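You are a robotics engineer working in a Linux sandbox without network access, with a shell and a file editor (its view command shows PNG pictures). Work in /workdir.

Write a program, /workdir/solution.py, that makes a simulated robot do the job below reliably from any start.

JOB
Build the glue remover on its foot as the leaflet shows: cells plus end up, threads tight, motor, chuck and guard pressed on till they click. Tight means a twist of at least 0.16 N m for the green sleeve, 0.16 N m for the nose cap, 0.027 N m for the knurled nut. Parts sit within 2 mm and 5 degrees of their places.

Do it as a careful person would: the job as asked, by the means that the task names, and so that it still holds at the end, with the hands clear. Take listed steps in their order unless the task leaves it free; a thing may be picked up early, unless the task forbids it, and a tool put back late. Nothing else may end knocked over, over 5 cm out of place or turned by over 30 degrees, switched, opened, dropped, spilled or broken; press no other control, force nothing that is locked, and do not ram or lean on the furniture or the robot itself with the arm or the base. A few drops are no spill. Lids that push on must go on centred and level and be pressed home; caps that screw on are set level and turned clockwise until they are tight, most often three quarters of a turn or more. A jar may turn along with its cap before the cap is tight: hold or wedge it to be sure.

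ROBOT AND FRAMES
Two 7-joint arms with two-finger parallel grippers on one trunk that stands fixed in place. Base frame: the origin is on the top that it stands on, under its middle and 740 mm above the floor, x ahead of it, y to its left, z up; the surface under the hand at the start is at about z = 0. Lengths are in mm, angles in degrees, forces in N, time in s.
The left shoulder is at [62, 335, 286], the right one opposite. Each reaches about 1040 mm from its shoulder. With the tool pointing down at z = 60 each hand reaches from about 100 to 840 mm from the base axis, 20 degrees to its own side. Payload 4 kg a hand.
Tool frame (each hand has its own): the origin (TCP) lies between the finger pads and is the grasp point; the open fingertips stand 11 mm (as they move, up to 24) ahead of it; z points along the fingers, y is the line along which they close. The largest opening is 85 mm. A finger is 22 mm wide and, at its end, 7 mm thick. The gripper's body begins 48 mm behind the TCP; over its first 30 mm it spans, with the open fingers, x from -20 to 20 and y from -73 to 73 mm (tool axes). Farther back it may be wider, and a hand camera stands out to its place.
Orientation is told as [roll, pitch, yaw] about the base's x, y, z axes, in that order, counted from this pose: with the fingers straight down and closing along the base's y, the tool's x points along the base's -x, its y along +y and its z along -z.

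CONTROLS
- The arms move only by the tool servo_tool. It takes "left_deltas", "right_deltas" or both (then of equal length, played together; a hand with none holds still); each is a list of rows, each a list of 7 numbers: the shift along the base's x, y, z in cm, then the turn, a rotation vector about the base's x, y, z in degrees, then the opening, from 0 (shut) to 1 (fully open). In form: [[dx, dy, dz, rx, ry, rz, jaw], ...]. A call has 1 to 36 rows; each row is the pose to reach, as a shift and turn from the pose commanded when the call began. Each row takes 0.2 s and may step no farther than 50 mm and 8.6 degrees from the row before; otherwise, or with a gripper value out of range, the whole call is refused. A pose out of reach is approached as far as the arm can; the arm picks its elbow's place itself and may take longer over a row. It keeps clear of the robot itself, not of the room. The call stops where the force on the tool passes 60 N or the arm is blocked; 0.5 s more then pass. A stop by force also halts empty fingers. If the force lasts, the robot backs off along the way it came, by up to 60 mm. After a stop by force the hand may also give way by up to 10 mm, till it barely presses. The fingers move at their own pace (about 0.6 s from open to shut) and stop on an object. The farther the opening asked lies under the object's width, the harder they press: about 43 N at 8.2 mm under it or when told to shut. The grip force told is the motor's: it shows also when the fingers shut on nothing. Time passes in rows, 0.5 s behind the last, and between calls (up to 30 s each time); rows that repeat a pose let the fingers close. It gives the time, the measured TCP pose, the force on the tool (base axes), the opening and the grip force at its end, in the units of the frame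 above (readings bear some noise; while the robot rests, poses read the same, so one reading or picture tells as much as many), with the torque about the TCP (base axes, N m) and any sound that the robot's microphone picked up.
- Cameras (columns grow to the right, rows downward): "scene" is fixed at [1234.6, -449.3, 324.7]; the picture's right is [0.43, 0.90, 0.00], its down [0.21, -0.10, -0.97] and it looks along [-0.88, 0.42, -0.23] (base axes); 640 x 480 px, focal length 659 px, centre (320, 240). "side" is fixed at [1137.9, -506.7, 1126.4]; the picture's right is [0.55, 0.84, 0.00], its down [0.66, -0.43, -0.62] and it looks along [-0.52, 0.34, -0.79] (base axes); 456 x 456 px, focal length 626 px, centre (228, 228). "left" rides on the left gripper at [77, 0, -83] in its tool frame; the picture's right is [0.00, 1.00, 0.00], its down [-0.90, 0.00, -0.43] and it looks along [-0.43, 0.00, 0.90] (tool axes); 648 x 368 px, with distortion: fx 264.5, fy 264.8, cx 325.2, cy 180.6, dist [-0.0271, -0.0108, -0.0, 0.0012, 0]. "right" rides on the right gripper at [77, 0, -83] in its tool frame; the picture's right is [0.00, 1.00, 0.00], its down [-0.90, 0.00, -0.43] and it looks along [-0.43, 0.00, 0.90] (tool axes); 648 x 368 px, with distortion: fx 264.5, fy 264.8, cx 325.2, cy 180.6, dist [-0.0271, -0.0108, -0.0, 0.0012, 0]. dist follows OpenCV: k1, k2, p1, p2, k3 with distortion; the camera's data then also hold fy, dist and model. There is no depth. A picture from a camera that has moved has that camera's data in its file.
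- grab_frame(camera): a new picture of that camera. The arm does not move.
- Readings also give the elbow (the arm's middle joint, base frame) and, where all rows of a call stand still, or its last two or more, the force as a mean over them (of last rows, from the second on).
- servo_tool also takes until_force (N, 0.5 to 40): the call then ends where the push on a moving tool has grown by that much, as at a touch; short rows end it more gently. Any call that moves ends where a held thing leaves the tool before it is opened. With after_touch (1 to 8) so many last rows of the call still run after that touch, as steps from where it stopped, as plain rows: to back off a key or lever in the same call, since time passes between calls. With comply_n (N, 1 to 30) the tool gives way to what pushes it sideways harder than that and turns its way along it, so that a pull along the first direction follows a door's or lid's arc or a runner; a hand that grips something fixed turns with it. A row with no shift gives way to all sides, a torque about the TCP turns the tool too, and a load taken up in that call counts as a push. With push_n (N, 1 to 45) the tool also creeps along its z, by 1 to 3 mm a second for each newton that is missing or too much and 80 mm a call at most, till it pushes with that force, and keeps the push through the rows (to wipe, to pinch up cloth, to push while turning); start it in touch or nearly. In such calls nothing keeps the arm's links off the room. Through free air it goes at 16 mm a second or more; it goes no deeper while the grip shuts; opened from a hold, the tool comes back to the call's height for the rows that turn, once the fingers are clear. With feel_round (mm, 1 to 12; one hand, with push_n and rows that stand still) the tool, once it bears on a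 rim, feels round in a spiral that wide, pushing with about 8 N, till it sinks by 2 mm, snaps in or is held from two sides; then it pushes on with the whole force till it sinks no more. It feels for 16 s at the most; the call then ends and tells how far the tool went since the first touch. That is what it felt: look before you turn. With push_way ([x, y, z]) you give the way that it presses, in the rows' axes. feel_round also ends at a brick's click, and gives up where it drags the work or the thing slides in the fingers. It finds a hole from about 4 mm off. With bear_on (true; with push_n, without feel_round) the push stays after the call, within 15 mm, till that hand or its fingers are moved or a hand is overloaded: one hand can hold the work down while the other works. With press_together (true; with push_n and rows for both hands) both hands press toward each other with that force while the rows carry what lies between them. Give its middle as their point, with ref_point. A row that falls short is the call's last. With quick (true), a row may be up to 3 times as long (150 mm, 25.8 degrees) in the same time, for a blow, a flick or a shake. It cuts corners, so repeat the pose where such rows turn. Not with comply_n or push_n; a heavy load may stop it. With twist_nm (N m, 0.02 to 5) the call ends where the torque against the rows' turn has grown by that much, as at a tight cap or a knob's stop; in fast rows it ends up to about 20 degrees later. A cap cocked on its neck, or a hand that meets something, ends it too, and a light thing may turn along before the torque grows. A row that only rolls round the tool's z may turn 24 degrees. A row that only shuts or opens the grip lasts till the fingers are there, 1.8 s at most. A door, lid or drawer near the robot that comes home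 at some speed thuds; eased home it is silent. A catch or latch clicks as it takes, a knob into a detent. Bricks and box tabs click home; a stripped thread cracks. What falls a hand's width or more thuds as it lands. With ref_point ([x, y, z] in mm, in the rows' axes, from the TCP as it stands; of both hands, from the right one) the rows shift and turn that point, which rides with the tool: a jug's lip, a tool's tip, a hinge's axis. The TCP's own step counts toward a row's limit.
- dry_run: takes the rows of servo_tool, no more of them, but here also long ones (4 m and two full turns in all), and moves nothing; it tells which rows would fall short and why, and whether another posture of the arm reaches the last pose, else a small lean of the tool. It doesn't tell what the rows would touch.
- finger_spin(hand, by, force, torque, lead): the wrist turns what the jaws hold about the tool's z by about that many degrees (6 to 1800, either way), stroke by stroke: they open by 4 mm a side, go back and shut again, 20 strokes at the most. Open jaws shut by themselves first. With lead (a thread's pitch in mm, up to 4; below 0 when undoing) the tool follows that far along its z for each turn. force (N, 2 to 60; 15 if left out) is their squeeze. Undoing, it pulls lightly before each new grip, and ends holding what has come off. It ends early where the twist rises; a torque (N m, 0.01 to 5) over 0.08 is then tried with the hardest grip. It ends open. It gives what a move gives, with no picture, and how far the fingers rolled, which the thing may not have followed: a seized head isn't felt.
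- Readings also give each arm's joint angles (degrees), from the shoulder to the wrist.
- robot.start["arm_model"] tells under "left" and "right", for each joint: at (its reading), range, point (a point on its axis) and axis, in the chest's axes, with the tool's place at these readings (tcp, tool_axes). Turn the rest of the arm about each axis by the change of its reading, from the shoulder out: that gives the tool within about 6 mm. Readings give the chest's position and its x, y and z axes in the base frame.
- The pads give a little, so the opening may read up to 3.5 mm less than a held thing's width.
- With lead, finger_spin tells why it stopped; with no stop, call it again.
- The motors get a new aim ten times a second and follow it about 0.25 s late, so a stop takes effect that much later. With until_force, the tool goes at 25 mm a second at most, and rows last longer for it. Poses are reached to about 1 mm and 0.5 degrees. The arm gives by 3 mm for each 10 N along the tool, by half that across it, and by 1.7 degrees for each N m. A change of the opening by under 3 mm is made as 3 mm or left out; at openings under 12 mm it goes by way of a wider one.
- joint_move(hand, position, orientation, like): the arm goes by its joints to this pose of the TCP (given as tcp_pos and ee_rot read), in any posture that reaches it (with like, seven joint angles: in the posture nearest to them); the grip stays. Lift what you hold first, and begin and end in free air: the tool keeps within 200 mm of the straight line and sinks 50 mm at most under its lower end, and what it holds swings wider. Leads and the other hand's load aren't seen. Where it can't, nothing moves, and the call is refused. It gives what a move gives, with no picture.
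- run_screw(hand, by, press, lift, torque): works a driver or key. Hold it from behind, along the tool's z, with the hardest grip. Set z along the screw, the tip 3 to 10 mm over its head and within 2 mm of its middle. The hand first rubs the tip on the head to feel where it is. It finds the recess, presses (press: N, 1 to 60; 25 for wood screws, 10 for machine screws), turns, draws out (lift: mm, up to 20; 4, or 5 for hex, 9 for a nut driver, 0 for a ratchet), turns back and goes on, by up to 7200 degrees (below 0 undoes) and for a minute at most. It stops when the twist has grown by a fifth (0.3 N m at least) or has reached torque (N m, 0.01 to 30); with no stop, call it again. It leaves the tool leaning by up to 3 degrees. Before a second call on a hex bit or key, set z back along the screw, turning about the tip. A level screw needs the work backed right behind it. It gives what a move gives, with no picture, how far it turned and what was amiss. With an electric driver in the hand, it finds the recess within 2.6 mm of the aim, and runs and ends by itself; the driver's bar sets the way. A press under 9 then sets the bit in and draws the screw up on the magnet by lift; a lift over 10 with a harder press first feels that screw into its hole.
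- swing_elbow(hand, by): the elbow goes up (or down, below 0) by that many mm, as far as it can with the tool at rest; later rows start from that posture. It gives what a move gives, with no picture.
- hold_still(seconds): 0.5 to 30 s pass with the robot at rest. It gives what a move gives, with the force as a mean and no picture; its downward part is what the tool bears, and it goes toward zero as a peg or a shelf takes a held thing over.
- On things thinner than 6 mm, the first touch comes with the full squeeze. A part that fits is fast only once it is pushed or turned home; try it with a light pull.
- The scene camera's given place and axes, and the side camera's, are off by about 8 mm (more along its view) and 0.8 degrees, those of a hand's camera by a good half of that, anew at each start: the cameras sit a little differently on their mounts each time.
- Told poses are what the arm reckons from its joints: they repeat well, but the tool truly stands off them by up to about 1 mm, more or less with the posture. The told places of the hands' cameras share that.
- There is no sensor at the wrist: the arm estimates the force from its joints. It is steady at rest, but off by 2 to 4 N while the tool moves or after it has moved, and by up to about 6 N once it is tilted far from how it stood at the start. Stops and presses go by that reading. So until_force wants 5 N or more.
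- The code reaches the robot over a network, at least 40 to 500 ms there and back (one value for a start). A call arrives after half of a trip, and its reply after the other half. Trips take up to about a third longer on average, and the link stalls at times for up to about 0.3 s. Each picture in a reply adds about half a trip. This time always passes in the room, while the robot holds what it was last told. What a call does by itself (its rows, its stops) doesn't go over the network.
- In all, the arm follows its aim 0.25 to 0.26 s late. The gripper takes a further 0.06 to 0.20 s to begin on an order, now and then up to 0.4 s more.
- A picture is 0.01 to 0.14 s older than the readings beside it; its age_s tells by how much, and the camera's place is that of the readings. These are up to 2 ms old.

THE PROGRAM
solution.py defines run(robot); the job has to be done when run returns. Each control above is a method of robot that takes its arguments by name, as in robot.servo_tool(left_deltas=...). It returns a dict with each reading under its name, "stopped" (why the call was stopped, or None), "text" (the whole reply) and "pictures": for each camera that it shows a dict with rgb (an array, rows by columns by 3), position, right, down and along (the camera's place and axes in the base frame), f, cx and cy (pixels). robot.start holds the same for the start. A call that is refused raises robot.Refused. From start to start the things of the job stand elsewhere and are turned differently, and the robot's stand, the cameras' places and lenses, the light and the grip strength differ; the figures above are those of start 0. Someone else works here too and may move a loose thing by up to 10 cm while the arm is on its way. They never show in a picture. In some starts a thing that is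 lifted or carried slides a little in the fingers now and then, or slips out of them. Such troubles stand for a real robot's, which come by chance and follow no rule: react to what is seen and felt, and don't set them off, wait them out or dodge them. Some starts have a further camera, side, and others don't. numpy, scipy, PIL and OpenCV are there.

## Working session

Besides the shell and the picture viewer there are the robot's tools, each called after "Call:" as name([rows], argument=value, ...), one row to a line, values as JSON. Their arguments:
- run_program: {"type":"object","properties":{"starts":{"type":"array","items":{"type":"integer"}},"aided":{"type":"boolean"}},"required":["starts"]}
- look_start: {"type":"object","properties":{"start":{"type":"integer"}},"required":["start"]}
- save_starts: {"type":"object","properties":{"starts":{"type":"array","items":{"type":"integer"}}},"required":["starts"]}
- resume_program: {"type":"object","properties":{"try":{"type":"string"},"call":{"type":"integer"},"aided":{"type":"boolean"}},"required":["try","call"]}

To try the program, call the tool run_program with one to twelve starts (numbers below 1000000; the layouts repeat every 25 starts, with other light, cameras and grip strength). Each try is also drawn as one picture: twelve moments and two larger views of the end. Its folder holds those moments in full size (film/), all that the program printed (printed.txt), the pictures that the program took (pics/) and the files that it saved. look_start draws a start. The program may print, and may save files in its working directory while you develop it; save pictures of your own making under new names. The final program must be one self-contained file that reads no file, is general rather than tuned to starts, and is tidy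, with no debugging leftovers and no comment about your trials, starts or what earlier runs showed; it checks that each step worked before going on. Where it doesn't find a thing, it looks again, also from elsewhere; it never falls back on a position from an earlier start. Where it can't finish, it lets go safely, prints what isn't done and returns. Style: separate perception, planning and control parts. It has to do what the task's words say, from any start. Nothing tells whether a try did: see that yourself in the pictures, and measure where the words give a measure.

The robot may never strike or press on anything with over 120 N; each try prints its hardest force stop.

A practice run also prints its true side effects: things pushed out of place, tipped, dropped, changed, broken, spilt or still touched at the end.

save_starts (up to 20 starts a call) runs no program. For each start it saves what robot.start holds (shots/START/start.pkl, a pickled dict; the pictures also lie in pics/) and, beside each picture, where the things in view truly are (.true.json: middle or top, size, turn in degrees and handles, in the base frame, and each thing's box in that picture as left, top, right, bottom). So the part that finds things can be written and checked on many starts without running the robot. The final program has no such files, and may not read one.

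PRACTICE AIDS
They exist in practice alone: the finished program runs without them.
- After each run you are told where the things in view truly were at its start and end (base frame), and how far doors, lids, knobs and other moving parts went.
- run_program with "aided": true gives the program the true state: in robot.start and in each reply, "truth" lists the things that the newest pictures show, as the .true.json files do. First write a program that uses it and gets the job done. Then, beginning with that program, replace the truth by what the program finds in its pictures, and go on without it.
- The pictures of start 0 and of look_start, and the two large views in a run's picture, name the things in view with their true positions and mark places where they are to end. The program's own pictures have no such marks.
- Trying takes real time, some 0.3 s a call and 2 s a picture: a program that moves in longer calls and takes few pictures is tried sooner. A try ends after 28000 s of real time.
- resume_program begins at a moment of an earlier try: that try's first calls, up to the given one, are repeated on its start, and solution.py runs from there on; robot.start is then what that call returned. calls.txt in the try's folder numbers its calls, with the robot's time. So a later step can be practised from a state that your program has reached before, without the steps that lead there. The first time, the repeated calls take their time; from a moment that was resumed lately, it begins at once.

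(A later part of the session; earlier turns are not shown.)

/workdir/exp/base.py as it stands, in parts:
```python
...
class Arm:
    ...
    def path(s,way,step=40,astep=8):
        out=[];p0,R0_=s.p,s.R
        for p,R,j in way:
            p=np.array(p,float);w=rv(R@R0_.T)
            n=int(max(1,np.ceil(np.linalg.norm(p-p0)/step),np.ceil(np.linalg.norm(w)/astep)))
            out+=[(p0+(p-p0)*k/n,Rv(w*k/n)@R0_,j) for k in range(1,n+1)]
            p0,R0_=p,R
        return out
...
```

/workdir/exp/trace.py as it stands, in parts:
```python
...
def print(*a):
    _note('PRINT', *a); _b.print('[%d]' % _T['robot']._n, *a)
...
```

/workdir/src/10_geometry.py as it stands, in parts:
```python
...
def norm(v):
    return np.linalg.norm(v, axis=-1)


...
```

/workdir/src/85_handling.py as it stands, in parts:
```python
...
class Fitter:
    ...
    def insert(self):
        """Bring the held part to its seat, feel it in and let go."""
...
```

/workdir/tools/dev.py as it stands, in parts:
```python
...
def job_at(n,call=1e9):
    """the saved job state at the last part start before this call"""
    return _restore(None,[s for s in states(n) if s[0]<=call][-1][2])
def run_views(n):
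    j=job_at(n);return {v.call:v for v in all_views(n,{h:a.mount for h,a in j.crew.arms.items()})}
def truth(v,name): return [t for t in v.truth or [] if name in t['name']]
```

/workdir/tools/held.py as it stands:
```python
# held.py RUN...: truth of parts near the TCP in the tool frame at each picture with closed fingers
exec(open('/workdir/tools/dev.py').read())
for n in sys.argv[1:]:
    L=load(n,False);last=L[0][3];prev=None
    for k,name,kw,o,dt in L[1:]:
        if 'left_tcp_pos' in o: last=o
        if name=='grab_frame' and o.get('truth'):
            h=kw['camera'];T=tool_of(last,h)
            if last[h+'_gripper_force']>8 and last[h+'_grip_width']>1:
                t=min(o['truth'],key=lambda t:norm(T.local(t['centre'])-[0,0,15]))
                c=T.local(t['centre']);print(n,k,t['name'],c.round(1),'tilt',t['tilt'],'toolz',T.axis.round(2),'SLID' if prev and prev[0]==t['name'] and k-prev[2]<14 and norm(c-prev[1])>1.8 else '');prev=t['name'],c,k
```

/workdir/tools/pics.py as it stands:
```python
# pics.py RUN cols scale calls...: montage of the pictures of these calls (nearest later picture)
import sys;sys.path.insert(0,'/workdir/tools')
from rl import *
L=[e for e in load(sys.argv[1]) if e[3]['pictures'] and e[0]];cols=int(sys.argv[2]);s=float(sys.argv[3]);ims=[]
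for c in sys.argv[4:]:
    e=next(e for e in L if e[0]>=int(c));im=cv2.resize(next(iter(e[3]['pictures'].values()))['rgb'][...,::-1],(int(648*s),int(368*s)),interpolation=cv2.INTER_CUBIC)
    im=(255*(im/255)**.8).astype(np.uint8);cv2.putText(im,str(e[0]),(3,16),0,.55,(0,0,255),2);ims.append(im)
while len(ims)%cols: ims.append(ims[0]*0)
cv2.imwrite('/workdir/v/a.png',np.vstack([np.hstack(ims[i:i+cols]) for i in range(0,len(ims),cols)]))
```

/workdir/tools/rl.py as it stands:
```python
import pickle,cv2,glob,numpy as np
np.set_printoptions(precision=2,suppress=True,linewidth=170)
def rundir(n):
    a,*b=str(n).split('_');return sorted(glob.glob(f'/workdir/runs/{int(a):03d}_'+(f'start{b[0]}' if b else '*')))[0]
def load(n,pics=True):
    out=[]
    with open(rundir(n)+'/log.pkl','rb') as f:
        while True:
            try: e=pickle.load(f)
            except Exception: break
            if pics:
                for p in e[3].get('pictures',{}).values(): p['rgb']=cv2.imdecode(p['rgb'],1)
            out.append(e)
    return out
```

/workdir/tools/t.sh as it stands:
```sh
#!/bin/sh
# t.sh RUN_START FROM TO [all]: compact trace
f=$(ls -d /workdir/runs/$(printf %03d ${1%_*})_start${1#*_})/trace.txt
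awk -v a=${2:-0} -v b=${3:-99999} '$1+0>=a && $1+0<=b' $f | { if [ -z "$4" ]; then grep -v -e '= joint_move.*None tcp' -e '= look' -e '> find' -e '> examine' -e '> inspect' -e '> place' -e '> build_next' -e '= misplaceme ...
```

Call:
run_program(starts=[1,3,4,5,6,8,9,10,11,12,13,14], aided=true)

```text
start 1: the program ran to its end; ended at 1403 s after 567 calls; force stops 0; side effects: none; picture: runs/032_start1/film.png
truly, at the start (base frame, mm): purple cell middle [383.0, 14.0, 18.0], turned 110.0 degrees; purple cell middle [272.0, -119.0, 18.0], turned 180.0 degrees; contact bridge middle [271.0, 97.0, 8.0], turned 97.0 degrees; round board middle [618.0, -25.0, 27.0], turned -4.0 degrees; motor cup middle [164.0, -41.0, 8.0], turned 1.0 degrees; steel rod middle [778.0, -34.0, 28.0], turned -4.0 degrees; silver motor middle [311.0, -15.0, 14.0], turned 174.0 degrees; green sleeve middle [515.0, -157.0, 23.0], turned 111.0 degrees; nose cap middle [629.0, 101.0, 10.0], turned -157.0 degrees; brass chuck middle [731.0, -122.0, 6.0], turned 68.0 degrees; knurled nut middle [620.0, -127.0, 6.0], turned -35.0 degrees; rod guard middle [682.0, -148.0, 10.0], turned 167.0 degrees; leaflet middle [603.0, 275.0, 133.0], turned 6.0 degrees; parts block middle [693.0, -30.0, 13.0], turned -4.0 degrees
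truly, at the end (base frame, mm): purple cell middle [510.0, -35.0, 36.0], turned 109.0 degrees; purple cell middle [490.0, -35.0, 36.0], turned -178.0 degrees; contact bridge middle [500.0, -35.0, 57.0], turned 177.0 degrees; round board middle [500.0, -35.0, 59.0], turned -2.0 degrees; motor cup middle [500.0, -35.0, 66.0], turned -6.0 degrees; silver motor middle [500.0, -35.0, 95.0], turned 140.0 degrees; green sleeve middle [500.0, -35.0, 61.0], turned -60.0 degrees; nose cap middle [500.0, -35.0, 104.0], turned -158.0 degrees; brass chuck middle [500.0, -35.0, 126.0], turned -88.0 degrees; knurled nut middle [500.0, -35.0, 136.0], turned -36.0 degrees; rod guard middle [500.0, -35.0, 145.0], turned -149.0 degrees
[567] The glue remover is built.
clock 1402 calls 567 cpu 109

start 3: the program ran to its end; ended at 1582 s after 557 calls; force stops 0; side effects: none; picture: runs/032_start3/film.png
truly, at the start (base frame, mm): purple cell middle [660.0, -120.0, 18.0], turned 106.0 degrees; purple cell middle [704.0, -54.0, 18.0], turned -143.0 degrees; contact bridge middle [772.0, -176.0, 8.0], turned -32.0 degrees; round board middle [506.0, 92.0, 27.0], turned 180.0 degrees; motor cup middle [788.0, -23.0, 8.0], turned 80.0 degrees; steel rod middle [346.0, 92.0, 28.0], turned 180.0 degrees; silver motor middle [600.0, -68.0, 14.0], turned -144.0 degrees; green sleeve middle [709.0, 291.0, 23.0], turned -121.0 degrees; nose cap middle [705.0, 111.0, 10.0], turned 105.0 degrees; brass chuck middle [334.0, 23.0, 6.0], turned 160.0 degrees; knurled nut middle [423.0, 68.0, 22.0], turned -169.0 degrees; rod guard middle [508.0, 9.0, 10.0], turned -73.0 degrees; leaflet middle [483.0, -269.0, 133.0], turned 174.0 degrees; parts block middle [431.0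, 92.0, 13.0], turned 180.0 degrees
truly, at the end (base frame, mm): purple cell middle [590.0, 35.0, 36.0], turned 137.0 degrees; purple cell middle [609.0, 35.0, 36.0], turned -140.0 degrees; contact bridge middle [600.0, 35.0, 57.0], turned -5.0 degrees; round board middle [600.0, 34.0, 59.0], turned 175.0 degrees; motor cup middle [600.0, 35.0, 66.0], turned -7.0 degrees; silver motor middle [600.0, 35.0, 95.0], turned 79.0 degrees; green sleeve middle [600.0, 35.0, 61.0], turned 91.0 degrees; nose cap middle [600.0, 35.0, 104.0], turned 106.0 degrees; brass chuck middle [600.0, 34.0, 126.0], turned 64.0 degrees; knurled nut middle [600.0, 34.0, 136.0], turned 165.0 degrees; rod guard middle [600.0, 35.0, 145.0], turned 57.0 degrees
[557] The glue remover is built.
clock 1582 calls 557 cpu 114

start 4: the program ran to its end; ended at 1660 s after 612 calls; force stops 0; side effects: none; picture: runs/032_start4/film.png
truly, at the start (base frame, mm): purple cell middle [341.0, 93.0, 18.0], turned -68.0 degrees; purple cell middle [372.0, -203.0, 18.0], turned 77.0 degrees; contact bridge middle [514.0, 45.0, 8.0], turned 102.0 degrees; round board middle [514.0, -177.0, 27.0], turned 17.0 degrees; motor cup middle [423.0, 80.0, 8.0], turned -99.0 degrees; steel rod middle [667.0, -129.0, 28.0], turned 17.0 degrees; silver motor middle [371.0, -38.0, 14.0], turned -48.0 degrees; green sleeve middle [242.0, 27.0, 23.0], turned -69.0 degrees; nose cap middle [364.0, -136.0, 10.0], turned -105.0 degrees; brass chuck middle [569.0, -27.0, 6.0], turned 6.0 degrees; knurled nut middle [741.0, -9.0, 6.0], turned -138.0 degrees; rod guard middle [792.0, -9.0, 10.0], turned -23.0 degrees; leaflet middle [510.0, 265.0, 133.0], turned 6.0 degrees; parts block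 middle [586.0, -155.0, 13.0], turned 17.0 degrees
truly, at the end (base frame, mm): purple cell middle [510.0, -35.0, 36.0], turned -66.0 degrees; purple cell middle [490.0, -35.0, 36.0], turned 78.0 degrees; contact bridge middle [500.0, -35.0, 57.0], turned 177.0 degrees; round board middle [500.0, -35.0, 59.0], turned -4.0 degrees; motor cup middle [500.0, -35.0, 66.0], turned 175.0 degrees; silver motor middle [500.0, -35.0, 95.0], turned 137.0 degrees; green sleeve middle [500.0, -35.0, 61.0], turned -179.0 degrees; nose cap middle [500.0, -35.0, 104.0], turned -136.0 degrees; brass chuck middle [500.0, -35.0, 126.0], turned 119.0 degrees; knurled nut middle [500.0, -35.0, 136.0], turned -179.0 degrees; rod guard middle [500.0, -35.0, 145.0], turned 59.0 degrees
[612] The glue remover is built.
clock 1660 calls 612 cpu 116

start 5: the program ran to its end; ended at 1442 s after 590 calls; force stops 0; side effects: none; picture: runs/032_start5/film.png
truly, at the start (base frame, mm): purple cell middle [597.0, -86.0, 18.0], turned 113.0 degrees; purple cell middle [253.0, -35.0, 18.0], turned -62.0 degrees; contact bridge middle [401.0, -84.0, 8.0], turned 103.0 degrees; round board middle [646.0, 16.0, 27.0], turned -5.0 degrees; motor cup middle [662.0, 100.0, 8.0], turned -9.0 degrees; steel rod middle [805.0, 3.0, 28.0], turned -5.0 degrees; silver motor middle [485.0, -97.0, 14.0], turned 20.0 degrees; green sleeve middle [274.0, 85.0, 23.0], turned -174.0 degrees; nose cap middle [721.0, -183.0, 10.0], turned 21.0 degrees; brass chuck middle [533.0, 79.0, 6.0], turned -11.0 degrees; knurled nut middle [683.0, 82.0, 6.0], turned 61.0 degrees; rod guard middle [821.0, -182.0, 10.0], turned 102.0 degrees; leaflet middle [421.0, 254.0, 133.0], turned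 -3.0 degrees
truly, at the end (base frame, mm): purple cell middle [490.0, -35.0, 36.0], turned 115.0 degrees; purple cell middle [510.0, -35.0, 36.0], turned -59.0 degrees; contact bridge middle [500.0, -35.0, 57.0], turned 177.0 degrees; round board middle [501.0, -34.0, 59.0], turned -3.0 degrees; motor cup middle [500.0, -34.0, 66.0], turned -5.0 degrees; silver motor middle [500.0, -34.0, 95.0], turned 96.0 degrees; green sleeve middle [500.0, -35.0, 61.0], turned -62.0 degrees; nose cap middle [500.0, -35.0, 104.0], turned 21.0 degrees; brass chuck middle [500.0, -34.0, 126.0], turned -104.0 degrees; knurled nut middle [500.0, -34.0, 136.0], turned 19.0 degrees; rod guard middle [500.0, -35.0, 145.0], turned -166.0 degrees
[590] The glue remover is built.
clock 1442 calls 590 cpu 124

start 6: the program ran to its end; ended at 1977 s after 707 calls; force stops 0; side effects: none; picture: runs/032_start6/film.png
truly, at the start (base frame, mm): purple cell middle [389.0, -147.0, 18.0], turned 77.0 degrees; purple cell middle [230.0, -132.0, 18.0], turned -7.0 degrees; contact bridge middle [448.0, 133.0, 8.0], turned -47.0 degrees; round board middle [635.0, -73.0, 27.0], turned -27.0 degrees; motor cup middle [459.0, -156.0, 8.0], turned -58.0 degrees; steel rod middle [778.0, -145.0, 28.0], turned -27.0 degrees; silver motor middle [290.0, -73.0, 14.0], turned 48.0 degrees; green sleeve middle [231.0, -253.0, 23.0], turned -176.0 degrees; nose cap middle [555.0, 30.0, 10.0], turned 91.0 degrees; brass chuck middle [751.0, -84.0, 6.0], turned 15.0 degrees; knurled nut middle [496.0, -184.0, 6.0], turned 168.0 degrees; rod guard middle [480.0, 39.0, 10.0], turned -150.0 degrees; leaflet middle [590.0, 315.0, 133.0], turned 3.0 degrees; parts block middle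 [702.0, -107.0, 13.0], turned -27.0 degrees
truly, at the end (base frame, mm): purple cell middle [510.0, -35.0, 36.0], turned 50.0 degrees; purple cell middle [490.0, -35.0, 36.0], turned -3.0 degrees; contact bridge middle [500.0, -35.0, 57.0], turned -1.0 degrees; round board middle [500.0, -35.0, 59.0], turned 1.0 degrees; motor cup middle [500.0, -34.0, 66.0], turned -3.0 degrees; silver motor middle [500.0, -34.0, 95.0], turned 140.0 degrees; green sleeve middle [500.0, -35.0, 61.0], turned -132.0 degrees; nose cap middle [500.0, -35.0, 104.0], turned 121.0 degrees; brass chuck middle [500.0, -34.0, 126.0], turned -137.0 degrees; knurled nut middle [500.0, -34.0, 136.0], turned 141.0 degrees; rod guard middle [500.0, -35.0, 145.0], turned -159.0 degrees
[548] Setback: the steel rod doesn't sit right
[707] The glue remover is built.
clock 1976 calls 707 cpu 138

start 8: the program ran to its end; ended at 1341 s after 470 calls; force stops 0; side effects: none; picture: runs/032_start8/film.png
truly, at the start (base frame, mm): purple cell middle [546.0, 48.0, 18.0], turned 25.0 degrees; purple cell middle [457.0, -257.0, 18.0], turned -24.0 degrees; contact bridge middle [301.0, -242.0, 8.0], turned -172.0 degrees; round board middle [580.0, -200.0, 27.0], turned 11.0 degrees; motor cup middle [158.0, 169.0, 8.0], turned -93.0 degrees; steel rod middle [737.0, -168.0, 28.0], turned 11.0 degrees; silver motor middle [611.0, 85.0, 14.0], turned 129.0 degrees; green sleeve middle [159.0, -41.0, 23.0], turned -73.0 degrees; nose cap middle [481.0, 120.0, 10.0], turned -136.0 degrees; brass chuck middle [589.0, -37.0, 6.0], turned -92.0 degrees; knurled nut middle [455.0, 51.0, 6.0], turned -134.0 degrees; rod guard middle [447.0, -108.0, 10.0], turned -46.0 degrees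; leaflet middle [467.0, 310.0, 133.0], turned -4.0 degrees; parts block middle [653.0, -185.0, 13.0], turned 11.0 degrees
truly, at the end (base frame, mm): purple cell middle [510.0, -35.0, 36.0], turned -9.0 degrees; purple cell middle [491.0, -35.0, 36.0], turned 6.0 degrees; contact bridge middle [500.0, -35.0, 57.0], turned -179.0 degrees; round board middle [500.0, -34.0, 59.0], turned 1.0 degrees; motor cup middle [500.0, -35.0, 66.0], turned -179.0 degrees; steel rod middle [737.0, -169.0, 28.0], turned 11.0 degrees; silver motor middle [500.0, -35.0, 95.0], turned -58.0 degrees; green sleeve middle [500.0, -35.0, 61.0], turned -178.0 degrees; nose cap middle [500.0, -35.0, 104.0], turned -131.0 degrees; brass chuck middle [500.0, -35.0, 126.0], turned -172.0 degrees; knurled nut middle [455.0, 51.0, 6.0], turned -134.0 degrees; rod guard middle [311.0, 75.0, 10.0], turned 30.0 degrees
[207] Setback: the motor cup slipped out of the fingers
[448] Setback: the brass chuck hasn't clicked home
[458] Setback: the brass chuck hasn't clicked home
[468] Setback: the brass chuck hasn't clicked home
[468] Giving up: too many setbacks
[470] Not built: brass chuck, steel rod, knurled nut, rod guard
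clock 1341 calls 470 cpu 110

start 9: the program ran to its end; ended at 1823 s after 653 calls; force stops 0; side effects: none; picture: runs/032_start9/film.png
truly, at the start (base frame, mm): purple cell middle [661.0, -37.0, 18.0], turned 170.0 degrees; purple cell middle [781.0, 226.0, 18.0], turned -28.0 degrees; contact bridge middle [642.0, -148.0, 8.0], turned -34.0 degrees; round board middle [437.0, 36.0, 27.0], turned 170.0 degrees; motor cup middle [788.0, 62.0, 8.0], turned 46.0 degrees; steel rod middle [280.0, 64.0, 28.0], turned 170.0 degrees; silver motor middle [768.0, -114.0, 14.0], turned 84.0 degrees; green sleeve middle [682.0, 176.0, 23.0], turned -67.0 degrees; nose cap middle [491.0, 275.0, 10.0], turned -39.0 degrees; brass chuck middle [653.0, 82.0, 6.0], turned 74.0 degrees; knurled nut middle [555.0, -65.0, 6.0], turned -1.0 degrees; rod guard middle [539.0, -21.0, 10.0], turned -85.0 degrees; leaflet middle [654.0, -319.0, 133.0], turned 176.0 degrees; parts block middle [363.0, 50.0, 13.0], turned 170.0 degrees
truly, at the end (base frame, mm): purple cell middle [590.0, 35.0, 36.0], turned -159.0 degrees; purple cell middle [609.0, 35.0, 36.0], turned -51.0 degrees; contact bridge middle [600.0, 35.0, 57.0], turned -3.0 degrees; round board middle [600.0, 35.0, 59.0], turned 176.0 degrees; motor cup middle [600.0, 35.0, 66.0], turned -5.0 degrees; silver motor middle [600.0, 35.0, 95.0], turned 54.0 degrees; green sleeve middle [600.0, 35.0, 61.0], turned 91.0 degrees; nose cap middle [600.0, 35.0, 104.0], turned -16.0 degrees; brass chuck middle [600.0, 35.0, 126.0], turned 59.0 degrees; knurled nut middle [600.0, 35.0, 136.0], turned -40.0 degrees; rod guard middle [600.0, 35.0, 145.0], turned 62.0 degrees
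[653] The glue remover is built.
clock 1823 calls 653 cpu 144

start 10: the program ran to its end; ended at 1622 s after 646 calls; force stops 0; side effects: none; picture: runs/032_start10/film.png
truly, at the start (base frame, mm): purple cell middle [338.0, -199.0, 18.0], turned -133.0 degrees; purple cell middle [270.0, 14.0, 18.0], turned -51.0 degrees; contact bridge middle [181.0, -6.0, 8.0], turned 38.0 degrees; round board middle [610.0, -75.0, 27.0], turned 0.0 degrees; motor cup middle [361.0, 16.0, 8.0], turned -105.0 degrees; steel rod middle [770.0, -74.0, 28.0], turned 0.0 degrees; silver motor middle [589.0, 50.0, 14.0], turned 106.0 degrees; green sleeve middle [424.0, 103.0, 23.0], turned -67.0 degrees; nose cap middle [668.0, 42.0, 10.0], turned 88.0 degrees; brass chuck middle [773.0, -12.0, 6.0], turned -83.0 degrees; knurled nut middle [500.0, -148.0, 6.0], turned -47.0 degrees; rod guard middle [614.0, -208.0, 10.0], turned -151.0 degrees; leaflet middle [547.0, 292.0, 133.0], turned 0.0 degrees; parts block middle [685.0, -75.0, 13.0], turned 0.0 degrees
truly, at the end (base frame, mm): purple cell middle [490.0, -35.0, 36.0], turned -132.0 degrees; purple cell middle [509.0, -35.0, 36.0], turned -48.0 degrees; contact bridge middle [500.0, -35.0, 57.0], turned -3.0 degrees; round board middle [500.0, -35.0, 59.0], turned -1.0 degrees; motor cup middle [500.0, -35.0, 66.0], turned 175.0 degrees; silver motor middle [500.0, -35.0, 95.0], turned -89.0 degrees; green sleeve middle [500.0, -35.0, 61.0], turned 140.0 degrees; nose cap middle [500.0, -35.0, 104.0], turned 71.0 degrees; brass chuck middle [500.0, -35.0, 126.0], turned 120.0 degrees; knurled nut middle [500.0, -35.0, 136.0], turned -129.0 degrees; rod guard middle [500.0, -35.0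, 145.0], turned -150.0 degrees
[533] Setback: the knurled nut isn't screwed down tight
[556] Setback: the knurled nut isn't screwed down tight
[636] Setback: the rod guard hasn't clicked home
[646] The glue remover is built.
clock 1622 calls 646 cpu 141

start 11: the program ran to its end; ended at 1553 s after 637 calls; force stops 0; side effects: none; picture: runs/032_start11/film.png
truly, at the start (base frame, mm): purple cell middle [320.0, -50.0, 18.0], turned -79.0 degrees; purple cell middle [219.0, -190.0, 18.0], turned -114.0 degrees; contact bridge middle [454.0, -132.0, 8.0], turned 110.0 degrees; round board middle [506.0, -47.0, 27.0], turned 1.0 degrees; motor cup middle [228.0, -2.0, 8.0], turned -6.0 degrees; steel rod middle [666.0, -42.0, 28.0], turned 1.0 degrees; silver motor middle [359.0, -92.0, 14.0], turned 1.0 degrees; green sleeve middle [314.0, -209.0, 23.0], turned -4.0 degrees; nose cap middle [507.0, -242.0, 10.0], turned 21.0 degrees; brass chuck middle [751.0, -34.0, 6.0], turned -48.0 degrees; knurled nut middle [360.0, 35.0, 6.0], turned 11.0 degrees; rod guard middle [742.0, -101.0, 10.0], turned -176.0 degrees; leaflet middle [415.0, 225.0, 133.0], turned 19.0 degrees; parts block middle [581.0, -45.0, 13.0], turned 1.0 degrees
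truly, at the end (base frame, mm): purple cell middle [409.0, -35.0, 36.0], turned -75.0 degrees; purple cell middle [390.0, -35.0, 36.0], turned -170.0 degrees; contact bridge middle [400.0, -35.0, 57.0], turned 177.0 degrees; round board middle [400.0, -34.0, 59.0], turned -2.0 degrees; motor cup middle [400.0, -35.0, 66.0], turned -5.0 degrees; steel rod middle [400.0, -35.0, 149.0], turned -3.0 degrees; silver motor middle [400.0, -35.0, 95.0], turned -58.0 degrees; green sleeve middle [400.0, -35.0, 61.0], turned -60.0 degrees; nose cap middle [400.0, -35.0, 104.0], turned 49.0 degrees; brass chuck middle [400.0, -35.0, 126.0], turned -96.0 degrees; knurled nut middle [400.0, -35.0, 136.0], turned -18.0 degrees; rod guard middle [400.0, -35.0, 145.0], turned -149.0 degrees
[637] The glue remover is built.
clock 1553 calls 637 cpu 149

start 12: the program ran to its end; ended at 602 s after 296 calls; force stops 0; side effects: none; picture: runs/032_start12/film.png
truly, at the start (base frame, mm): purple cell middle [274.0, 46.0, 18.0], turned -103.0 degrees; purple cell middle [282.0, 121.0, 18.0], turned 146.0 degrees; contact bridge middle [390.0, 125.0, 8.0], turned -29.0 degrees; round board middle [591.0, -203.0, 27.0], turned 30.0 degrees; motor cup middle [375.0, -74.0, 8.0], turned -138.0 degrees; steel rod middle [730.0, -123.0, 28.0], turned 30.0 degrees; silver motor middle [425.0, 15.0, 14.0], turned -93.0 degrees; green sleeve middle [282.0, -134.0, 23.0], turned -36.0 degrees; nose cap middle [416.0, -170.0, 10.0], turned 116.0 degrees; brass chuck middle [605.0, -247.0, 6.0], turned -141.0 degrees; knurled nut middle [739.0, 81.0, 6.0], turned 129.0 degrees; rod guard middle [600.0, -4.0, 10.0], turned -164.0 degrees; leaflet middle [455.0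, 317.0, 133.0], turned 3.0 degrees; parts block middle [656.0, -165.0, 13.0], turned 30.0 degrees
truly, at the end (base frame, mm): purple cell middle [491.0, -35.0, 35.0], turned -135.0 degrees; purple cell middle [510.0, -35.0, 35.0], turned 90.0 degrees; contact bridge middle [500.0, -35.0, 57.0], turned 0.0 degrees; round board middle [501.0, -35.0, 59.0], turned 0.0 degrees; motor cup middle [502.0, -35.0, 66.0], turned 177.0 degrees; steel rod middle [730.0, -123.0, 28.0], turned 30.0 degrees; silver motor middle [505.0, -35.0, 98.0], turned 84.0 degrees; green sleeve middle [282.0, -134.0, 23.0], turned -36.0 degrees; nose cap middle [416.0, -170.0, 10.0], turned 116.0 degrees; brass chuck middle [605.0, -247.0, 6.0], turned -141.0 degrees; knurled nut middle [739.0, 81.0, 6.0], turned 129.0 degrees; rod guard middle [600.0, -4.0, 10.0], turned -164.0 degrees
[41] Setback: the right arm was stopped on its way: stopped (right hand): the held thing left the tool; the commanded pose is now the measured one
[41] While putting a part back: the motor slipped out of the fingers
[172] Setback: the motor cup slipped out of the fingers
[221] Setback: the motor slipped out of the fingers
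[260] Setback: the motor doesn't sit right
[294] Setback: the motor doesn't sit right
[294] Giving up: too many setbacks
[296] Not built: motor, green sleeve, nose cap, brass chuck, steel rod, knurled nut, rod guard
clock 602 calls 296 cpu 86

start 13: the program ran to its end; ended at 2098 s after 679 calls; force stops 0; side effects: none; picture: runs/032_start13/film.png
truly, at the start (base frame, mm): purple cell middle [477.0, 24.0, 18.0], turned -143.0 degrees; purple cell middle [341.0, -25.0, 18.0], turned -139.0 degrees; contact bridge middle [332.0, -203.0, 8.0], turned -151.0 degrees; round board middle [644.0, -70.0, 27.0], turned 5.0 degrees; motor cup middle [106.0, 4.0, 8.0], turned 46.0 degrees; steel rod middle [803.0, -56.0, 28.0], turned 5.0 degrees; silver motor middle [619.0, 55.0, 14.0], turned -151.0 degrees; green sleeve middle [374.0, 63.0, 23.0], turned 151.0 degrees; nose cap middle [682.0, -206.0, 10.0], turned 87.0 degrees; brass chuck middle [462.0, -115.0, 6.0], turned 57.0 degrees; knurled nut middle [543.0, -53.0, 20.0], turned 92.0 degrees; rod guard middle [706.0, 35.0, 10.0], turned 39.0 degrees; leaflet middle [459.0, 281.0, 133.0], turned -6.0 degrees; parts block middle [718.0, -64.0, 13.0], turned 5.0 degrees
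truly, at the end (base frame, mm): purple cell middle [491.0, -35.0, 36.0], turned -140.0 degrees; purple cell middle [510.0, -35.0, 36.0], turned -138.0 degrees; contact bridge middle [500.0, -35.0, 57.0], turned 177.0 degrees; round board middle [500.0, -35.0, 59.0], turned -3.0 degrees; motor cup middle [500.0, -34.0, 66.0], turned -5.0 degrees; silver motor middle [500.0, -34.0, 95.0], turned -70.0 degrees; green sleeve middle [500.0, -35.0, 61.0], turned -60.0 degrees; nose cap middle [500.0, -35.0, 104.0], turned 115.0 degrees; brass chuck middle [500.0, -34.0, 126.0], turned 111.0 degrees; knurled nut middle [500.0, -34.0, 136.0], turned 61.0 degrees; rod guard middle [500.0, -35.0, 145.0], turned 87.0 degrees
[37] Setback: the fingers shut to 26.0 mm on the brass chuck
[679] The glue remover is built.
clock 2098 calls 679 cpu 172

start 14: the program ran to its end; ended at 329 s after 132 calls; force stops 0; side effects: none; picture: runs/032_start14/film.png
truly, at the start (base frame, mm): purple cell middle [410.0, -31.0, 18.0], turned -153.0 degrees; purple cell middle [143.0, -78.0, 18.0], turned -68.0 degrees; contact bridge middle [222.0, 2.0, 8.0], turned -49.0 degrees; round board middle [621.0, -92.0, 27.0], turned -10.0 degrees; motor cup middle [443.0, 116.0, 8.0], turned -101.0 degrees; steel rod middle [779.0, -118.0, 28.0], turned -10.0 degrees; silver motor middle [536.0, -223.0, 14.0], turned -75.0 degrees; green sleeve middle [535.0, 52.0, 23.0], turned -80.0 degrees; nose cap middle [530.0, -129.0, 10.0], turned 79.0 degrees; brass chuck middle [426.0, 40.0, 6.0], turned -35.0 degrees; knurled nut middle [432.0, -88.0, 6.0], turned 79.0 degrees; rod guard middle [642.0, 36.0, 10.0], turned -90.0 degrees; leaflet middle [492.0, 296.0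, 133.0], turned 1.0 degrees; parts block middle [695.0, -104.0, 13.0], turned -10.0 degrees
truly, at the end (base frame, mm): purple cell middle [410.0, -31.0, 18.0], turned -153.0 degrees; purple cell middle [375.0, 178.0, 9.0], turned 172.0 degrees; contact bridge middle [222.0, 2.0, 8.0], turned -49.0 degrees; round board middle [621.0, -92.0, 27.0], turned -10.0 degrees; motor cup middle [443.0, 116.0, 8.0], turned -101.0 degrees; steel rod middle [779.0, -118.0, 28.0], turned -10.0 degrees; silver motor middle [536.0, -223.0, 14.0], turned -75.0 degrees; green sleeve middle [535.0, 52.0, 23.0], turned -80.0 degrees; nose cap middle [530.0, -129.0, 10.0], turned 79.0 degrees; brass chuck middle [426.0, 40.0, 6.0], turned -35.0 degrees; knurled nut middle [390.0, -185.0, 6.0], turned 79.0 degrees; rod guard middle [642.0, 36.0, 10.0], turned -90.0 degrees
[67] Setback: the right arm was stopped on its way: stopped (right hand): the held thing left the tool; the commanded pose is now the measured one
[67] While putting a part back: the first cell slipped out of the fingers
[86] Setback: the first cell slipped out of the fingers
[128] Setback: the first cell is no longer where it was
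[129] Giving up: too many setbacks
[132] Not built: first cell, second cell, contact bridge, round board, motor cup, motor, green sleeve, nose cap, brass chuck, steel rod, knurled nut, rod guard
clock 328 calls 132 cpu 72
```

```bash
cd /workdir
for s in 1 3 4 5 6 8 9 10 11 12 13 14; do OMP_NUM_THREADS=1 python3 tools/held.py 32_$s; done > /tmp/held.txt; grep -B1 SLID /tmp/held.txt | cut -c1-110; python3 - <<'EOF'
import sys;sys.path.insert(0,'/workdir/tools')
from rl import *
for n in ['31_7']+['32_%d'%i for i in(1,3,4,5,6,8,9,10,11,12,13,14)]:
    L=load(n,False);F=[];t0=None;prev=None
    for k,name,kw,o,dt in L[1:]:
        if 'clock' not in o or 'left_tcp_pos' not in o: continue
        h=kw.get('hand') or ('left' if 'left_deltas' in kw else 'right')
        held=o[h+'_gripper_force']>8 and o[h+'_grip_width']>1
        if held: F.append(o[h+'_gripper_force'])
        if held and t0 is None: t0=o['clock'];k0=k
        if 'left the tool' in str(o['stopped']) or (prev and t0 and o[h+'_grip_width']<1): print('  ',n,k,name,'after %.1f s'%(o['clock']-t0),'calls',k-k0,'w',prev[h+'_grip_width'],'from',prev[h+'_tcp_pos'],'to',o[h+'_tcp_pos'],o.get('heard'),str(o['stopped'])[:50])
        if not held: t0=None
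        prev=o
    print(n,'grip force',np.percentile(F,[5,50,95]))
EOF
```

```text
32_5 540 rod guard [-11.5   1.1  17.3] tilt 90 toolz [ 0.26  0.05 -0.97] 
32_5 551 rod guard [-11.   -0.4  16.4] tilt 0 toolz [-0.47  0.84  0.26] SLID
--
32_6 298 green sleeve [22.6 -0.4 20. ] tilt 90 toolz [-0.26 -0.02 -0.97] 
32_6 302 green sleeve [20.8 -0.  23.4] tilt 96 toolz [-0.13  0.22 -0.97] SLID
32_6 321 green sleeve [-0.9  0.6 14.7] tilt 90 toolz [ 0.28 -0.48 -0.83] 
32_6 329 green sleeve [-0.9 -0.  10.3] tilt 3 toolz [ 0.41  0.72 -0.56] SLID
--
32_8 306 green sleeve [ 0.5  0.8 14. ] tilt 90 toolz [ 0. -0. -1.] 
32_8 313 green sleeve [-1.4  0.3 13.5] tilt 1 toolz [ 1.    0.01 -0.  ] SLID
   31_7 218 joint_move after 8.8 s calls 4 w 27.6 from [332.4, 150.0, 89.5] to [309.2, 97.4, 156.8] thud stopped (left hand): the held thing left the tool;
31_7 grip force [38.2 38.7 39.2]
32_1 grip force [39.38 43.8  44.3 ]
32_3 grip force [19.9  24.8  25.29]
32_4 grip force [38.53 43.8  44.27]
32_5 grip force [37.58 42.7  43.2 ]
32_6 grip force [54.96 60.5  61.  ]
   32_8 207 servo_tool after 4.6 s calls 3 w 37.4 from [157.7, 169.5, 32.8] to [158.6, 170.1, 84.9] None stopped in row 5 (right hand): the held thing left
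32_8 grip force [32.1 32.7 33.2]
32_9 grip force [32.4 37.7 38.2]
32_10 grip force [39.26 44.7  45.3 ]
32_11 grip force [25.72 30.7  31.2 ]
   32_12 41 joint_move after 4.8 s calls 4 w 27.6 from [424.5, 17.2, 91.5] to [369.4, 17.2, 91.9] None stopped (right hand): the held thing left the tool
   32_12 221 servo_tool after 3.2 s calls 3 w 27.3 from [362.0, -6.7, 37.3] to [362.3, -7.1, 89.2] None stopped in row 5 (right hand): the held thing left
32_12 grip force [58.08 58.7  59.22]Traceback (most recent call last):
  File "<stdin>", line 11, in <module>
TypeError: unsupported operand type(s) for -: 'float' and 'NoneType'
```

```bash
cd /workdir && cat > tools/drops.py <<'EOF'
# drops.py RUN...: slips out of the fingers, and slides (truth of the held part in the tool frame between pictures)
import sys;sys.path.insert(0,'/workdir/tools')
from rl import *
from scipy.spatial.transform import Rotation
import os
runs=[f'{a}_{d.split("start")[1]}' for a in sys.argv[1:] if '_' not in a for d in sorted(glob.glob(f'/workdir/runs/{int(a):03d}_*'))]+[a for a in sys.argv[1:] if '_' in a]
def tool(o,h): return np.array(o[h+'_tcp_pos']),Rotation.from_euler('xyz',o[h+'_ee_rot'],degrees=True).as_matrix()@np.diag([-1.,1,-1])
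for n in runs:
    L=load(n,False);t0=None;prev=None;ref=None;N=0;F=[];h='right'
    for i,(k,name,kw,o,dt) in enumerate(L):
        if name=='grab_frame' and t0 and o.get('truth'):
            p,R=tool(prev,h);t=min(o['truth'],key=lambda t:np.linalg.norm((t['centre']-p)@R-[0,0,15]));c=(t['centre']-p)@R
            if ref is not None and ref[0]==t['name'] and np.linalg.norm(c-ref[1])>2.0: print('  ',n,k,'SLIDE',t['name'],ref[1].round(1),'->',c.round(1),'tilt',ref[2],t['tilt'],'down in tool',ref[3].round(1),(-R[2]).round(1))
            ref=t['name'],c,t['tilt'],-R[2]
        if k==0 or 'left_tcp_pos' not in o: continue
        h=kw.get('hand') or ('left' if 'left_deltas' in kw else 'right')
        held=o[h+'_gripper_force']>8 and o[h+'_grip_width']>1
        if held and t0 is None: t0=o['clock'];N+=1;ref=None
        if held: F.append(o[h+'_gripper_force'])
        if t0 and ('left the tool' in str(o['stopped']) or o[h+'_grip_width']<1):
            nxt=next((t for e in L[i:] if e[1]=='grab_frame' for t in e[3].get('truth') or [] if ref and t['name']==ref[0]),None)
            print('  ',n,k,'DROP',ref and ref[0],'carry',N,name,'%.1f s'%(o['clock']-t0),'at',o[h+'_tcp_pos'],o.get('heard'),'->',nxt and (nxt['centre'],nxt['tilt']))
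        if not held: t0=None
        prev=o
    print(n,'carries',N,'grip',np.median(F) if F else None)
EOF
python3 tools/drops.py 31_7 32 | cut -c1-200; tools/t.sh 32_6 296 304 | cut -c1-200; tools/t.sh 32_6 320 336 | cut -c1-200
```

```text
32_1 carries 12 grip 43.8
32_10 carries 13 grip 44.7
32_11 carries 15 grip 30.7
   32_12 41 DROP silver motor carry 1 joint_move 4.8 s at [369.4, 17.2, 91.9] None -> ([362.0, 4.0, 14.0], 90)
   32_12 221 DROP silver motor carry 8 servo_tool 3.2 s at [362.3, -7.1, 89.2] None -> ([397.0, -9.0, 14.0], 90)
32_12 carries 10 grip 58.7
32_13 carries 15 grip 50.7
   32_14 67 DROP purple cell carry 2 joint_move 7.0 s at [437.7, -10.5, 101.4] None -> ([410.0, -31.0, 18.0], 0)
   32_14 86 DROP purple cell carry 3 servo_tool 3.1 s at [399.8, 22.5, 88.1] None -> ([410.0, -31.0, 18.0], 0)
32_14 carries 4 grip 43.8
32_3 carries 12 grip 24.8
32_4 carries 13 grip 43.8
32_5 carries 13 grip 42.7
   32_6 302 SLIDE green sleeve [22.6 -0.4 20. ] -> [20.8 -0.  23.4] tilt 90 96 down in tool [-0.3  0.   1. ] [-0.3  0.   1. ]
   32_6 329 SLIDE green sleeve [-0.9  0.6 14.7] -> [-0.9 -0.  10.3] tilt 90 3 down in tool [ 0.6 -0.   0.8] [-0.8  0.   0.6]
32_6 carries 18 grip 60.5
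   32_8 207 DROP motor cup carry 7 servo_tool 4.6 s at [158.6, 170.1, 84.9] None -> ([155.0, 166.0, 8.0], 0)
32_8 carries 12 grip 32.7
32_9 carries 15 grip 37.7
   31_7 218 DROP silver motor carry 7 joint_move 8.8 s at [309.2, 97.4, 156.8] thud -> ([275.0, 140.0, 14.0], 90)
31_7 carries 9 grip 38.7
 296 697 = play([8],uf=7) tcp(257.8,-250.3,36.4) F[-2.7,-0.7,-1.3] w60.1 
 297 699 = play([3],0) tcp(257.9,-250.5,36.5) F[-2.3,-0.7,-0.9] w46.3 
 298 699 = fit_gripped(green sleeve,(269.0,-249.7,23.4)/ax[-0.997,-0.077,0.0]/y-177.7,[0]) -> (-14.2,0.4,9.6)/ax[0.965,-0.008,0.263]/y179.6 
 299 702 = play([4]) tcp(258.1,-249.9,44.1) F[-0.3,-1.0,-1.7] w46.3 
 300 704 = play([5]) tcp(257.6,-250.3,96.6) F[-1.1,0.2,-2.4] w46.3 
 300 704 < take held (-14.2,0.4,9.6)/ax[0.965,-0.008,0.263]/y179.6 planned (-14.0,0.0,9.7)/ax[0.966,0.0,0.259]/y-180.0 
 300 704 > set_down((407.8,-318.0,23.4)/ax[-0.5,0.866,0.0]/y120.0,[-5.74,29.16,2.18,115.95,-18.15,45.7,141.66],60.10)
 302 707 = fit_held(green sleeve,(-14.2,0.4,9.6)/ax[0.965,-0.008,0.263]/y179.6) -> (-14.3,0.4,8.0)/ax[0.923,-0.002,0.384]/y179.7 
 303 711 = play([12],uf=9) tcp(402.8,-309.5,41.3) F[-0.9,-1.5,-0.7] w46.3 
 304 714 = play([9],uf=5) -> TOUCH7 tcp(403.0,-309.6,37.5) F[0.1,-0.6,0.0] w46.3 
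 320 752 = play([3],0) tcp(381.0,-279.6,34.7) F[-1.8,-2.0,0.8] w45.6 
 321 752 = fit_gripped(green sleeve,(404.3,-320.3,23.4)/ax[-0.5,0.866,0.0]/y120.0,[0]) -> (-32.1,0.2,35.5)/ax[0.831,0.003,-0.556]/y0.1 
 322 755 = play([4]) tcp(380.7,-279.3,42.6) F[-1.2,-0.8,-0.4] w45.6 
 323 756 = play([5]) tcp(380.1,-279.2,95.3) F[-1.8,-2.8,-0.3] w45.6 
 323 756 < take held (-32.1,0.2,35.5)/ax[0.831,0.003,-0.556]/y0.1 planned (-33.0,0.0,35.6)/ax[0.829,0.0,-0.559]/y-0.0 
 323 756 > insert()
 328 770 = play([2]) tcp(493.0,-45.0,191.5) F[-0.5,0.1,-0.7] w45.6 
 329 770 = fit_held(green sleeve,(-32.1,0.2,35.5)/ax[0.831,0.003,-0.556]/y0.1) -> (-32.1,0.2,35.5)/ax[0.831,0.003,-0.556]/y0.1 
 330 773 = play([4],uf=9) tcp(493.3,-46.0,173.8) F[-0.2,0.4,-0.9] w45.6 
 330 773 > _feel_in((499.2,-35.7,27.2)/up/y59.8)
 331 777 = play([13],uf=6) tcp(492.9,-46.0,125.4) F[-1.1,-1.9,-1.5] w45.6 
 332 778 = play([2]) tcp(493.7,-45.0,125.9) F[-1.3,-0.9,-1.1] w45.6 
 333 779 = play([2]) tcp(492.9,-46.0,125.6) F[-0.5,-0.9,-0.4] w45.6 
 334 781 = play([2]) tcp(492.9,-45.9,125.6) F[-0.5,-0.8,-0.3] w45.6 
 335 783 = play([30],uf=6) -> TOUCH6 tcp(493.7,-45.1,120.8) F[-1.3,-0.9,1.5] w45.6 
 336 785 = play([6],push_n=7.70) tcp(493.7,-44.9,120.5) F[-1.7,-0.6,6.9] w45.6 
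```

```bash
cd /workdir
for s in 1 3 4 5 6 8 9 10 11 12 13; do grep -h -e '< inspect' -e '=====' -e '> click' -e '> screw' runs/032_start$s/trace.txt | awk '/=====/{p=$4$5;st="a"} /> click|> screw/{st="b"} /< inspect/{print p st, $7,$8,$9}' ; done | sed -E 's/[(),]/ /g; s/\/ax.*//' | awk '{z[$1]=z[$1]" "$4; r=sqrt($2*$2+$3*$3); if(r>m[$1])m[$1]=r} END{for(k in z)print k,"maxoff",m[k],z[k]}' | sort; tools/t.sh 32_8 424 449 | grep -v -e measure | cut -c1-120
```

```text
brasschucka maxoff 1.36015  115.7 115.7 116.0 116.0 115.9 116.9 115.8 115.9 115.1 116.3 115.8 115.7
brasschuckb maxoff 1.36015  114.4 114.6 114.4 114.8 114.6 115.7 115.8 115.6 114.1 115.2 114.5 114.6
contactbridgea maxoff 0.984886  48.9 49.1 48.8 48.7 48.8 49.2 48.6 49.1 48.6 48.9 48.9
firstcella maxoff 10.5171  17.5 17.5 17.7 17.6 17.6 17.5 17.3 17.5 17.4 17.6 17.5
greensleevea maxoff 0.6  27.2 26.4 26.4 27.1 26.7 26.7 26.0 26.7 26.2 26.4
greensleeveb maxoff 0.5  21.9 21.5 21.9 21.9 21.8 22.3 21.9 22.0 21.5 21.7
knurlednuta maxoff 1.11803  133.3 133.3 133.6 133.9 133.4 133.1 134.0 132.0 131.9 133.3 133.6
knurlednutb maxoff 0.921954  131.2 131.1 131.3 131.3 131.4 130.8 132.1 131.9 131.8 131.4 131.8
motora maxoff 3.13209  67.9 67.6 67.6 67.8 67.9 68.5 67.4 68.3 67.4 70.8 71.0  67.7
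motorb maxoff 1.33417  66.5 66.1 66.4 66.8 66.6 67.1 65.2 66.6 66.1 66.5
motorcupa maxoff 1.34536  59.2 58.8 58.8 59.2 58.6 59.3 58.6 59.3 59.0 59.2 59.2
nosecapa maxoff 0.447214  99.3 99.1 99.1 99.3 99.4 100.1 98.4 99.9 98.9 99.3
nosecapb maxoff 0.412311  94.8 94.8 94.8 95.0 95.0 95.8 94.5 95.2 94.8 94.7
rodguarda maxoff 0.632456  112.1 112.2 112.2 112.1 112.3 111.4 112.6 111.4 111.7 111.9
rodguardb maxoff 0.424264  110.9 110.9 110.9 110.9 111.1 110.3 111.5 111.4 110.6 110.9
roundboarda maxoff 1.14018  57.4 57.4 57.4 57.7 57.8 58.2 57.6 57.4 57.3 57.5 57.6
secondcella maxoff 10.9165  17.4 17.5 17.6 17.4 17.4 17.7 17.3 17.7 17.5 17.7 17.4
steelroda maxoff 2.45967  124.2 124.0 122.2 124.2 121.6 124.2 123.4 122.0 124.8 123.6 124.2
 429 1257 < inspect -> True (-0.0,0.7,116.9)/ax[-0.007,-0.027,1.0]/y-0.0 [1.7s]
 429 1257 > click(brass chuck)
 429 1257 > _stand_over(brass chuck,24.00,0.00,0.00,40)
 429 1257 = plan_stand([12],29.80,[2],40) -> (7,[33.77,35.18,0.03,78.34,-0.02,66.49,-3.76]) 
 432 1265 = play([3],0.00) tcp(500.8,-33.8,195.3) F[-1.5,-0.6,-0.6] w0.0 
 434 1268 = play([6],uf=9) tcp(500.9,-33.6,169.7) F[-3.2,-1.5,0.8] w0.0 
 434 1268 < _stand_over -> (501.1,-33.8,164.7)/ax[0.0,0.0,-1.0]/y30.0 
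 435 1272 = play([12],uf=5) -> TOUCH11 tcp(501.4,-33.3,162.9) F[-0.9,-1.4,1.6] w0.0 
 436 1273 = play([3]) tcp(501.1,-33.8,162.8) F[-0.9,-1.5,4.0] w0.0 
 437 1275 = play([3]) tcp(501.8,-33.4,162.6) F[-0.6,-2.7,6.7] w0.0 
 438 1276 = play([3]) tcp(501.4,-33.4,162.5) F[-0.9,-2.5,9.3] w0.0 
 439 1278 = play([3]) tcp(501.8,-33.4,162.5) F[-1.7,-2.9,11.9] w0.0 
 440 1279 = play([3]) tcp(501.6,-33.7,161.6) F[-2.1,-2.5,15.1] w0.0 snap 
 441 1282 = play([6]) tcp(500.9,-34.2,194.5) F[-0.4,-1.4,-0.9] w0.0 
 442 1284 = play([3],85.00) tcp(500.9,-34.1,194.4) F[-0.5,-1.5,-0.8] w85.0 
 448 1296 < inspect -> True (0.6,0.4,115.7)/ax[-0.016,-0.006,1.0]/y-0.0 
 448 1296 PRINT Setback: the brass chuck hasn't clicked home
 448 1296 > recover()
 448 1296 ===== brass chuck
```

```bash
cd /workdir && tools/t.sh 32_13 25 37 | grep -e chuck | cut -c1-190; tools/t.sh 32_12 226 262 | grep -v -e 'play(\[[0-9]*\]) ' -e measure | cut -c1-170 | tail -22; tools/t.sh 32_14 86 129 | grep -e 'first cell' | cut -c1-190; python3 tools/pics.py 32_14 2 0.8 88 100 125 128
```

```text
 25 88 = search(brass chuck,[6]) -> 0.46 (455.1,-126.5,6.1)/ax[0.553,0.833,0.0]/y54.3 [2.2s]
 30 124 = search(brass chuck,[2],(455.1,-126.5,6.1)/ax[0.553,0.833,0.0]/y54.3) -> 0.68 (455.6,-125.8,6.1)/ax[0.55,0.835,0.0]/y55.7 
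 30 124 = tell_ends(brass chuck,[2]) -> 0.32 
 30 124 > move_aside(brass chuck)
 30 124 > take(brass chuck,Carry(0.48 right w11.5 open[25.5,25.5] grasp(-21.9,0.0,8.0)/ax[1.0,-0.0,-0.0]/y-0.0 goal(498.9,-211.5,6.0)/ax[0.866,0.5,0.0]/y30.0 above[28,35,0,103,0,42,29] over[
 37 144 PRINT Setback: the fingers shut to 26.0 mm on the brass chuck
 229 471 < examine -> True (393.8,18.3,14.2)/ax[0.133,-0.991,-0.0]/y98.3 [2.5s]
 229 471 = plan_toward_seat(motor,[2],True) True 
 229 471 > take(motor,Carry(2.43 right w27.7 open[41.7,41.7] grasp(-15.0,0.0,39.1)/ax[0.829,-0.0,-0.559]/y-0.0 goal(499.6,-34.5,67.3)/up/y-0.1 above[23,36,4,118,-66,39,-4
 232 478 = play([3],41.70) tcp(398.7,-20.8,88.9) F[-1.4,-1.3,1.2] w41.6 
 233 480 = play([8],uf=9) tcp(399.0,-20.3,50.8) F[-2.0,-2.5,3.7] w41.6 
 235 483 = play([8],uf=7) tcp(398.9,-20.9,29.0) F[-1.7,-1.5,2.7] w41.6 
 236 484 = play([3],0) tcp(398.8,-21.1,28.9) F[-1.6,-1.7,2.6] w27.3 
 237 484 = fit_gripped(motor,(393.6,18.1,14.0)/ax[0.132,-0.991,-0.0]/y99.1,[1]) -> (-25.9,-0.6,35.9)/ax[0.827,0.004,-0.562]/y-0.2 
 239 487 < take held (-25.9,-0.6,35.9)/ax[0.827,0.004,-0.562]/y-0.2 planned (-24.0,0.0,34.3)/ax[0.829,0.0,-0.559]/y-0.0 
 239 487 > insert()
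 244 495 = fit_held(motor,(-25.9,-0.6,35.9)/ax[0.827,0.004,-0.562]/y-0.2) -> (-25.9,-0.6,35.9)/ax[0.827,0.004,-0.562]/y-0.2 
 245 497 = play([4],uf=9) tcp(484.7,-36.0,120.7) F[2.1,-3.7,0.9] w27.3 
 245 497 > _feel_in((499.4,-35.4,67.2)/up/y-0.1)
 249 504 = play([17],uf=6) -> TOUCH15 tcp(484.9,-35.7,109.8) F[2.0,-2.8,3.0] w27.3 
 250 505 = play([6],push_n=8.00) tcp(485.0,-35.6,109.7) F[1.0,-3.5,6.6] w27.3 
 250 505 < _feel_in -> True 
 251 507 = play([3],41.70) tcp(484.8,-35.7,109.6) F[2.0,-3.1,2.4] w42.0 
 254 512 = play([3],85.00) tcp(484.7,-35.9,172.1) F[0.8,-3.3,0.2] w85.0 
 260 524 < inspect -> True (0.8,-0.5,70.8)/ax[0.007,-0.005,1.0]/y0.0 
 260 524 PRINT Setback: the motor doesn't sit right
 260 524 > recover()
 260 524 ===== motor
 86 224 PRINT Setback: the first cell slipped out of the fingers
 86 224 ===== first cell
 89 229 = search(first cell,[1]) -> 0.57 (397.5,5.3,9.1)/ax[-0.142,0.99,-0.0]/y-83.2 
 94 242 = search(first cell,[2],(397.5,5.3,9.1)/ax[-0.142,0.99,-0.0]/y-83.2) -> 0.63 (397.9,5.0,9.1)/ax[-0.148,0.989,-0.0]/y-81.5 
 94 242 = tell_ends(first cell,[2]) -> 0.09 
 94 242 = plan_toward_seat(first cell,[2],True) False [4.6s]
 94 242 > take(first cell,Carry(0.59 right w17.7 open[31.7,31.7] grasp(-22.2,0.0,15.0)/ax[1.0,-0.0,-0.0]/y-0.0 goal(318.5,79.7,9.2)/ax[-0.5,0.866,0.0]/y120.0 above[46,38,0,96,0,46,52] over[5
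 102 265 = fit_gripped(first cell,(397.3,5.3,9.1)/ax[-0.141,0.99,-0.0]/y-81.9,[3]) -> (-14.8,-0.3,22.0)/ax[1.0,-0.001,0.001]/y99.2 
 106 270 = fit_held(first cell,(-14.8,-0.3,22.0)/ax[1.0,-0.001,0.001]/y99.2) -> (-14.8,-0.3,22.0)/ax[1.0,-0.001,0.001]/y99.2 
 117 293 = search(first cell,[2],(319.1,80.0,9.2)/ax[-0.5,0.866,0.0]/y120.0) -> 0.54 (318.7,79.6,9.1)/ax[-0.506,0.862,-0.0]/y-58.8 
 117 293 = tell_ends(first cell,[2]) -> 0.02 
 120 300 = search(first cell,[3],(318.7,79.6,9.1)/ax[-0.506,0.862,-0.0]/y-59.2) -> 0.54 (319.0,78.7,9.1)/ax[-0.498,0.867,-0.0]/y-60.0 
 120 300 = tell_ends(first cell,[3]) -> 0.05 
 123 310 = search(first cell,[4],(319.0,78.6,9.1)/ax[-0.499,0.867,-0.0]/y-59.8) -> 0.56 (319.3,78.5,9.1)/ax[-0.5,0.866,0.0]/y119.8 
 123 310 = tell_ends(first cell,[4]) -> 0.02 
 123 310 = plan_toward_seat(first cell,[2],False) True 
 123 310 > take(first cell,Carry(3.73 right w17.7 open[31.7,31.7] grasp(-18.6,0.0,37.9)/ax[0.829,-0.0,-0.559]/y-0.0 goal(490.1,-35.0,18.3)/up/y120.1 above[75,56,0,68,23,83,36] over[6,59,0,79
 128 320 PRINT Setback: the first cell is no longer where it was
```

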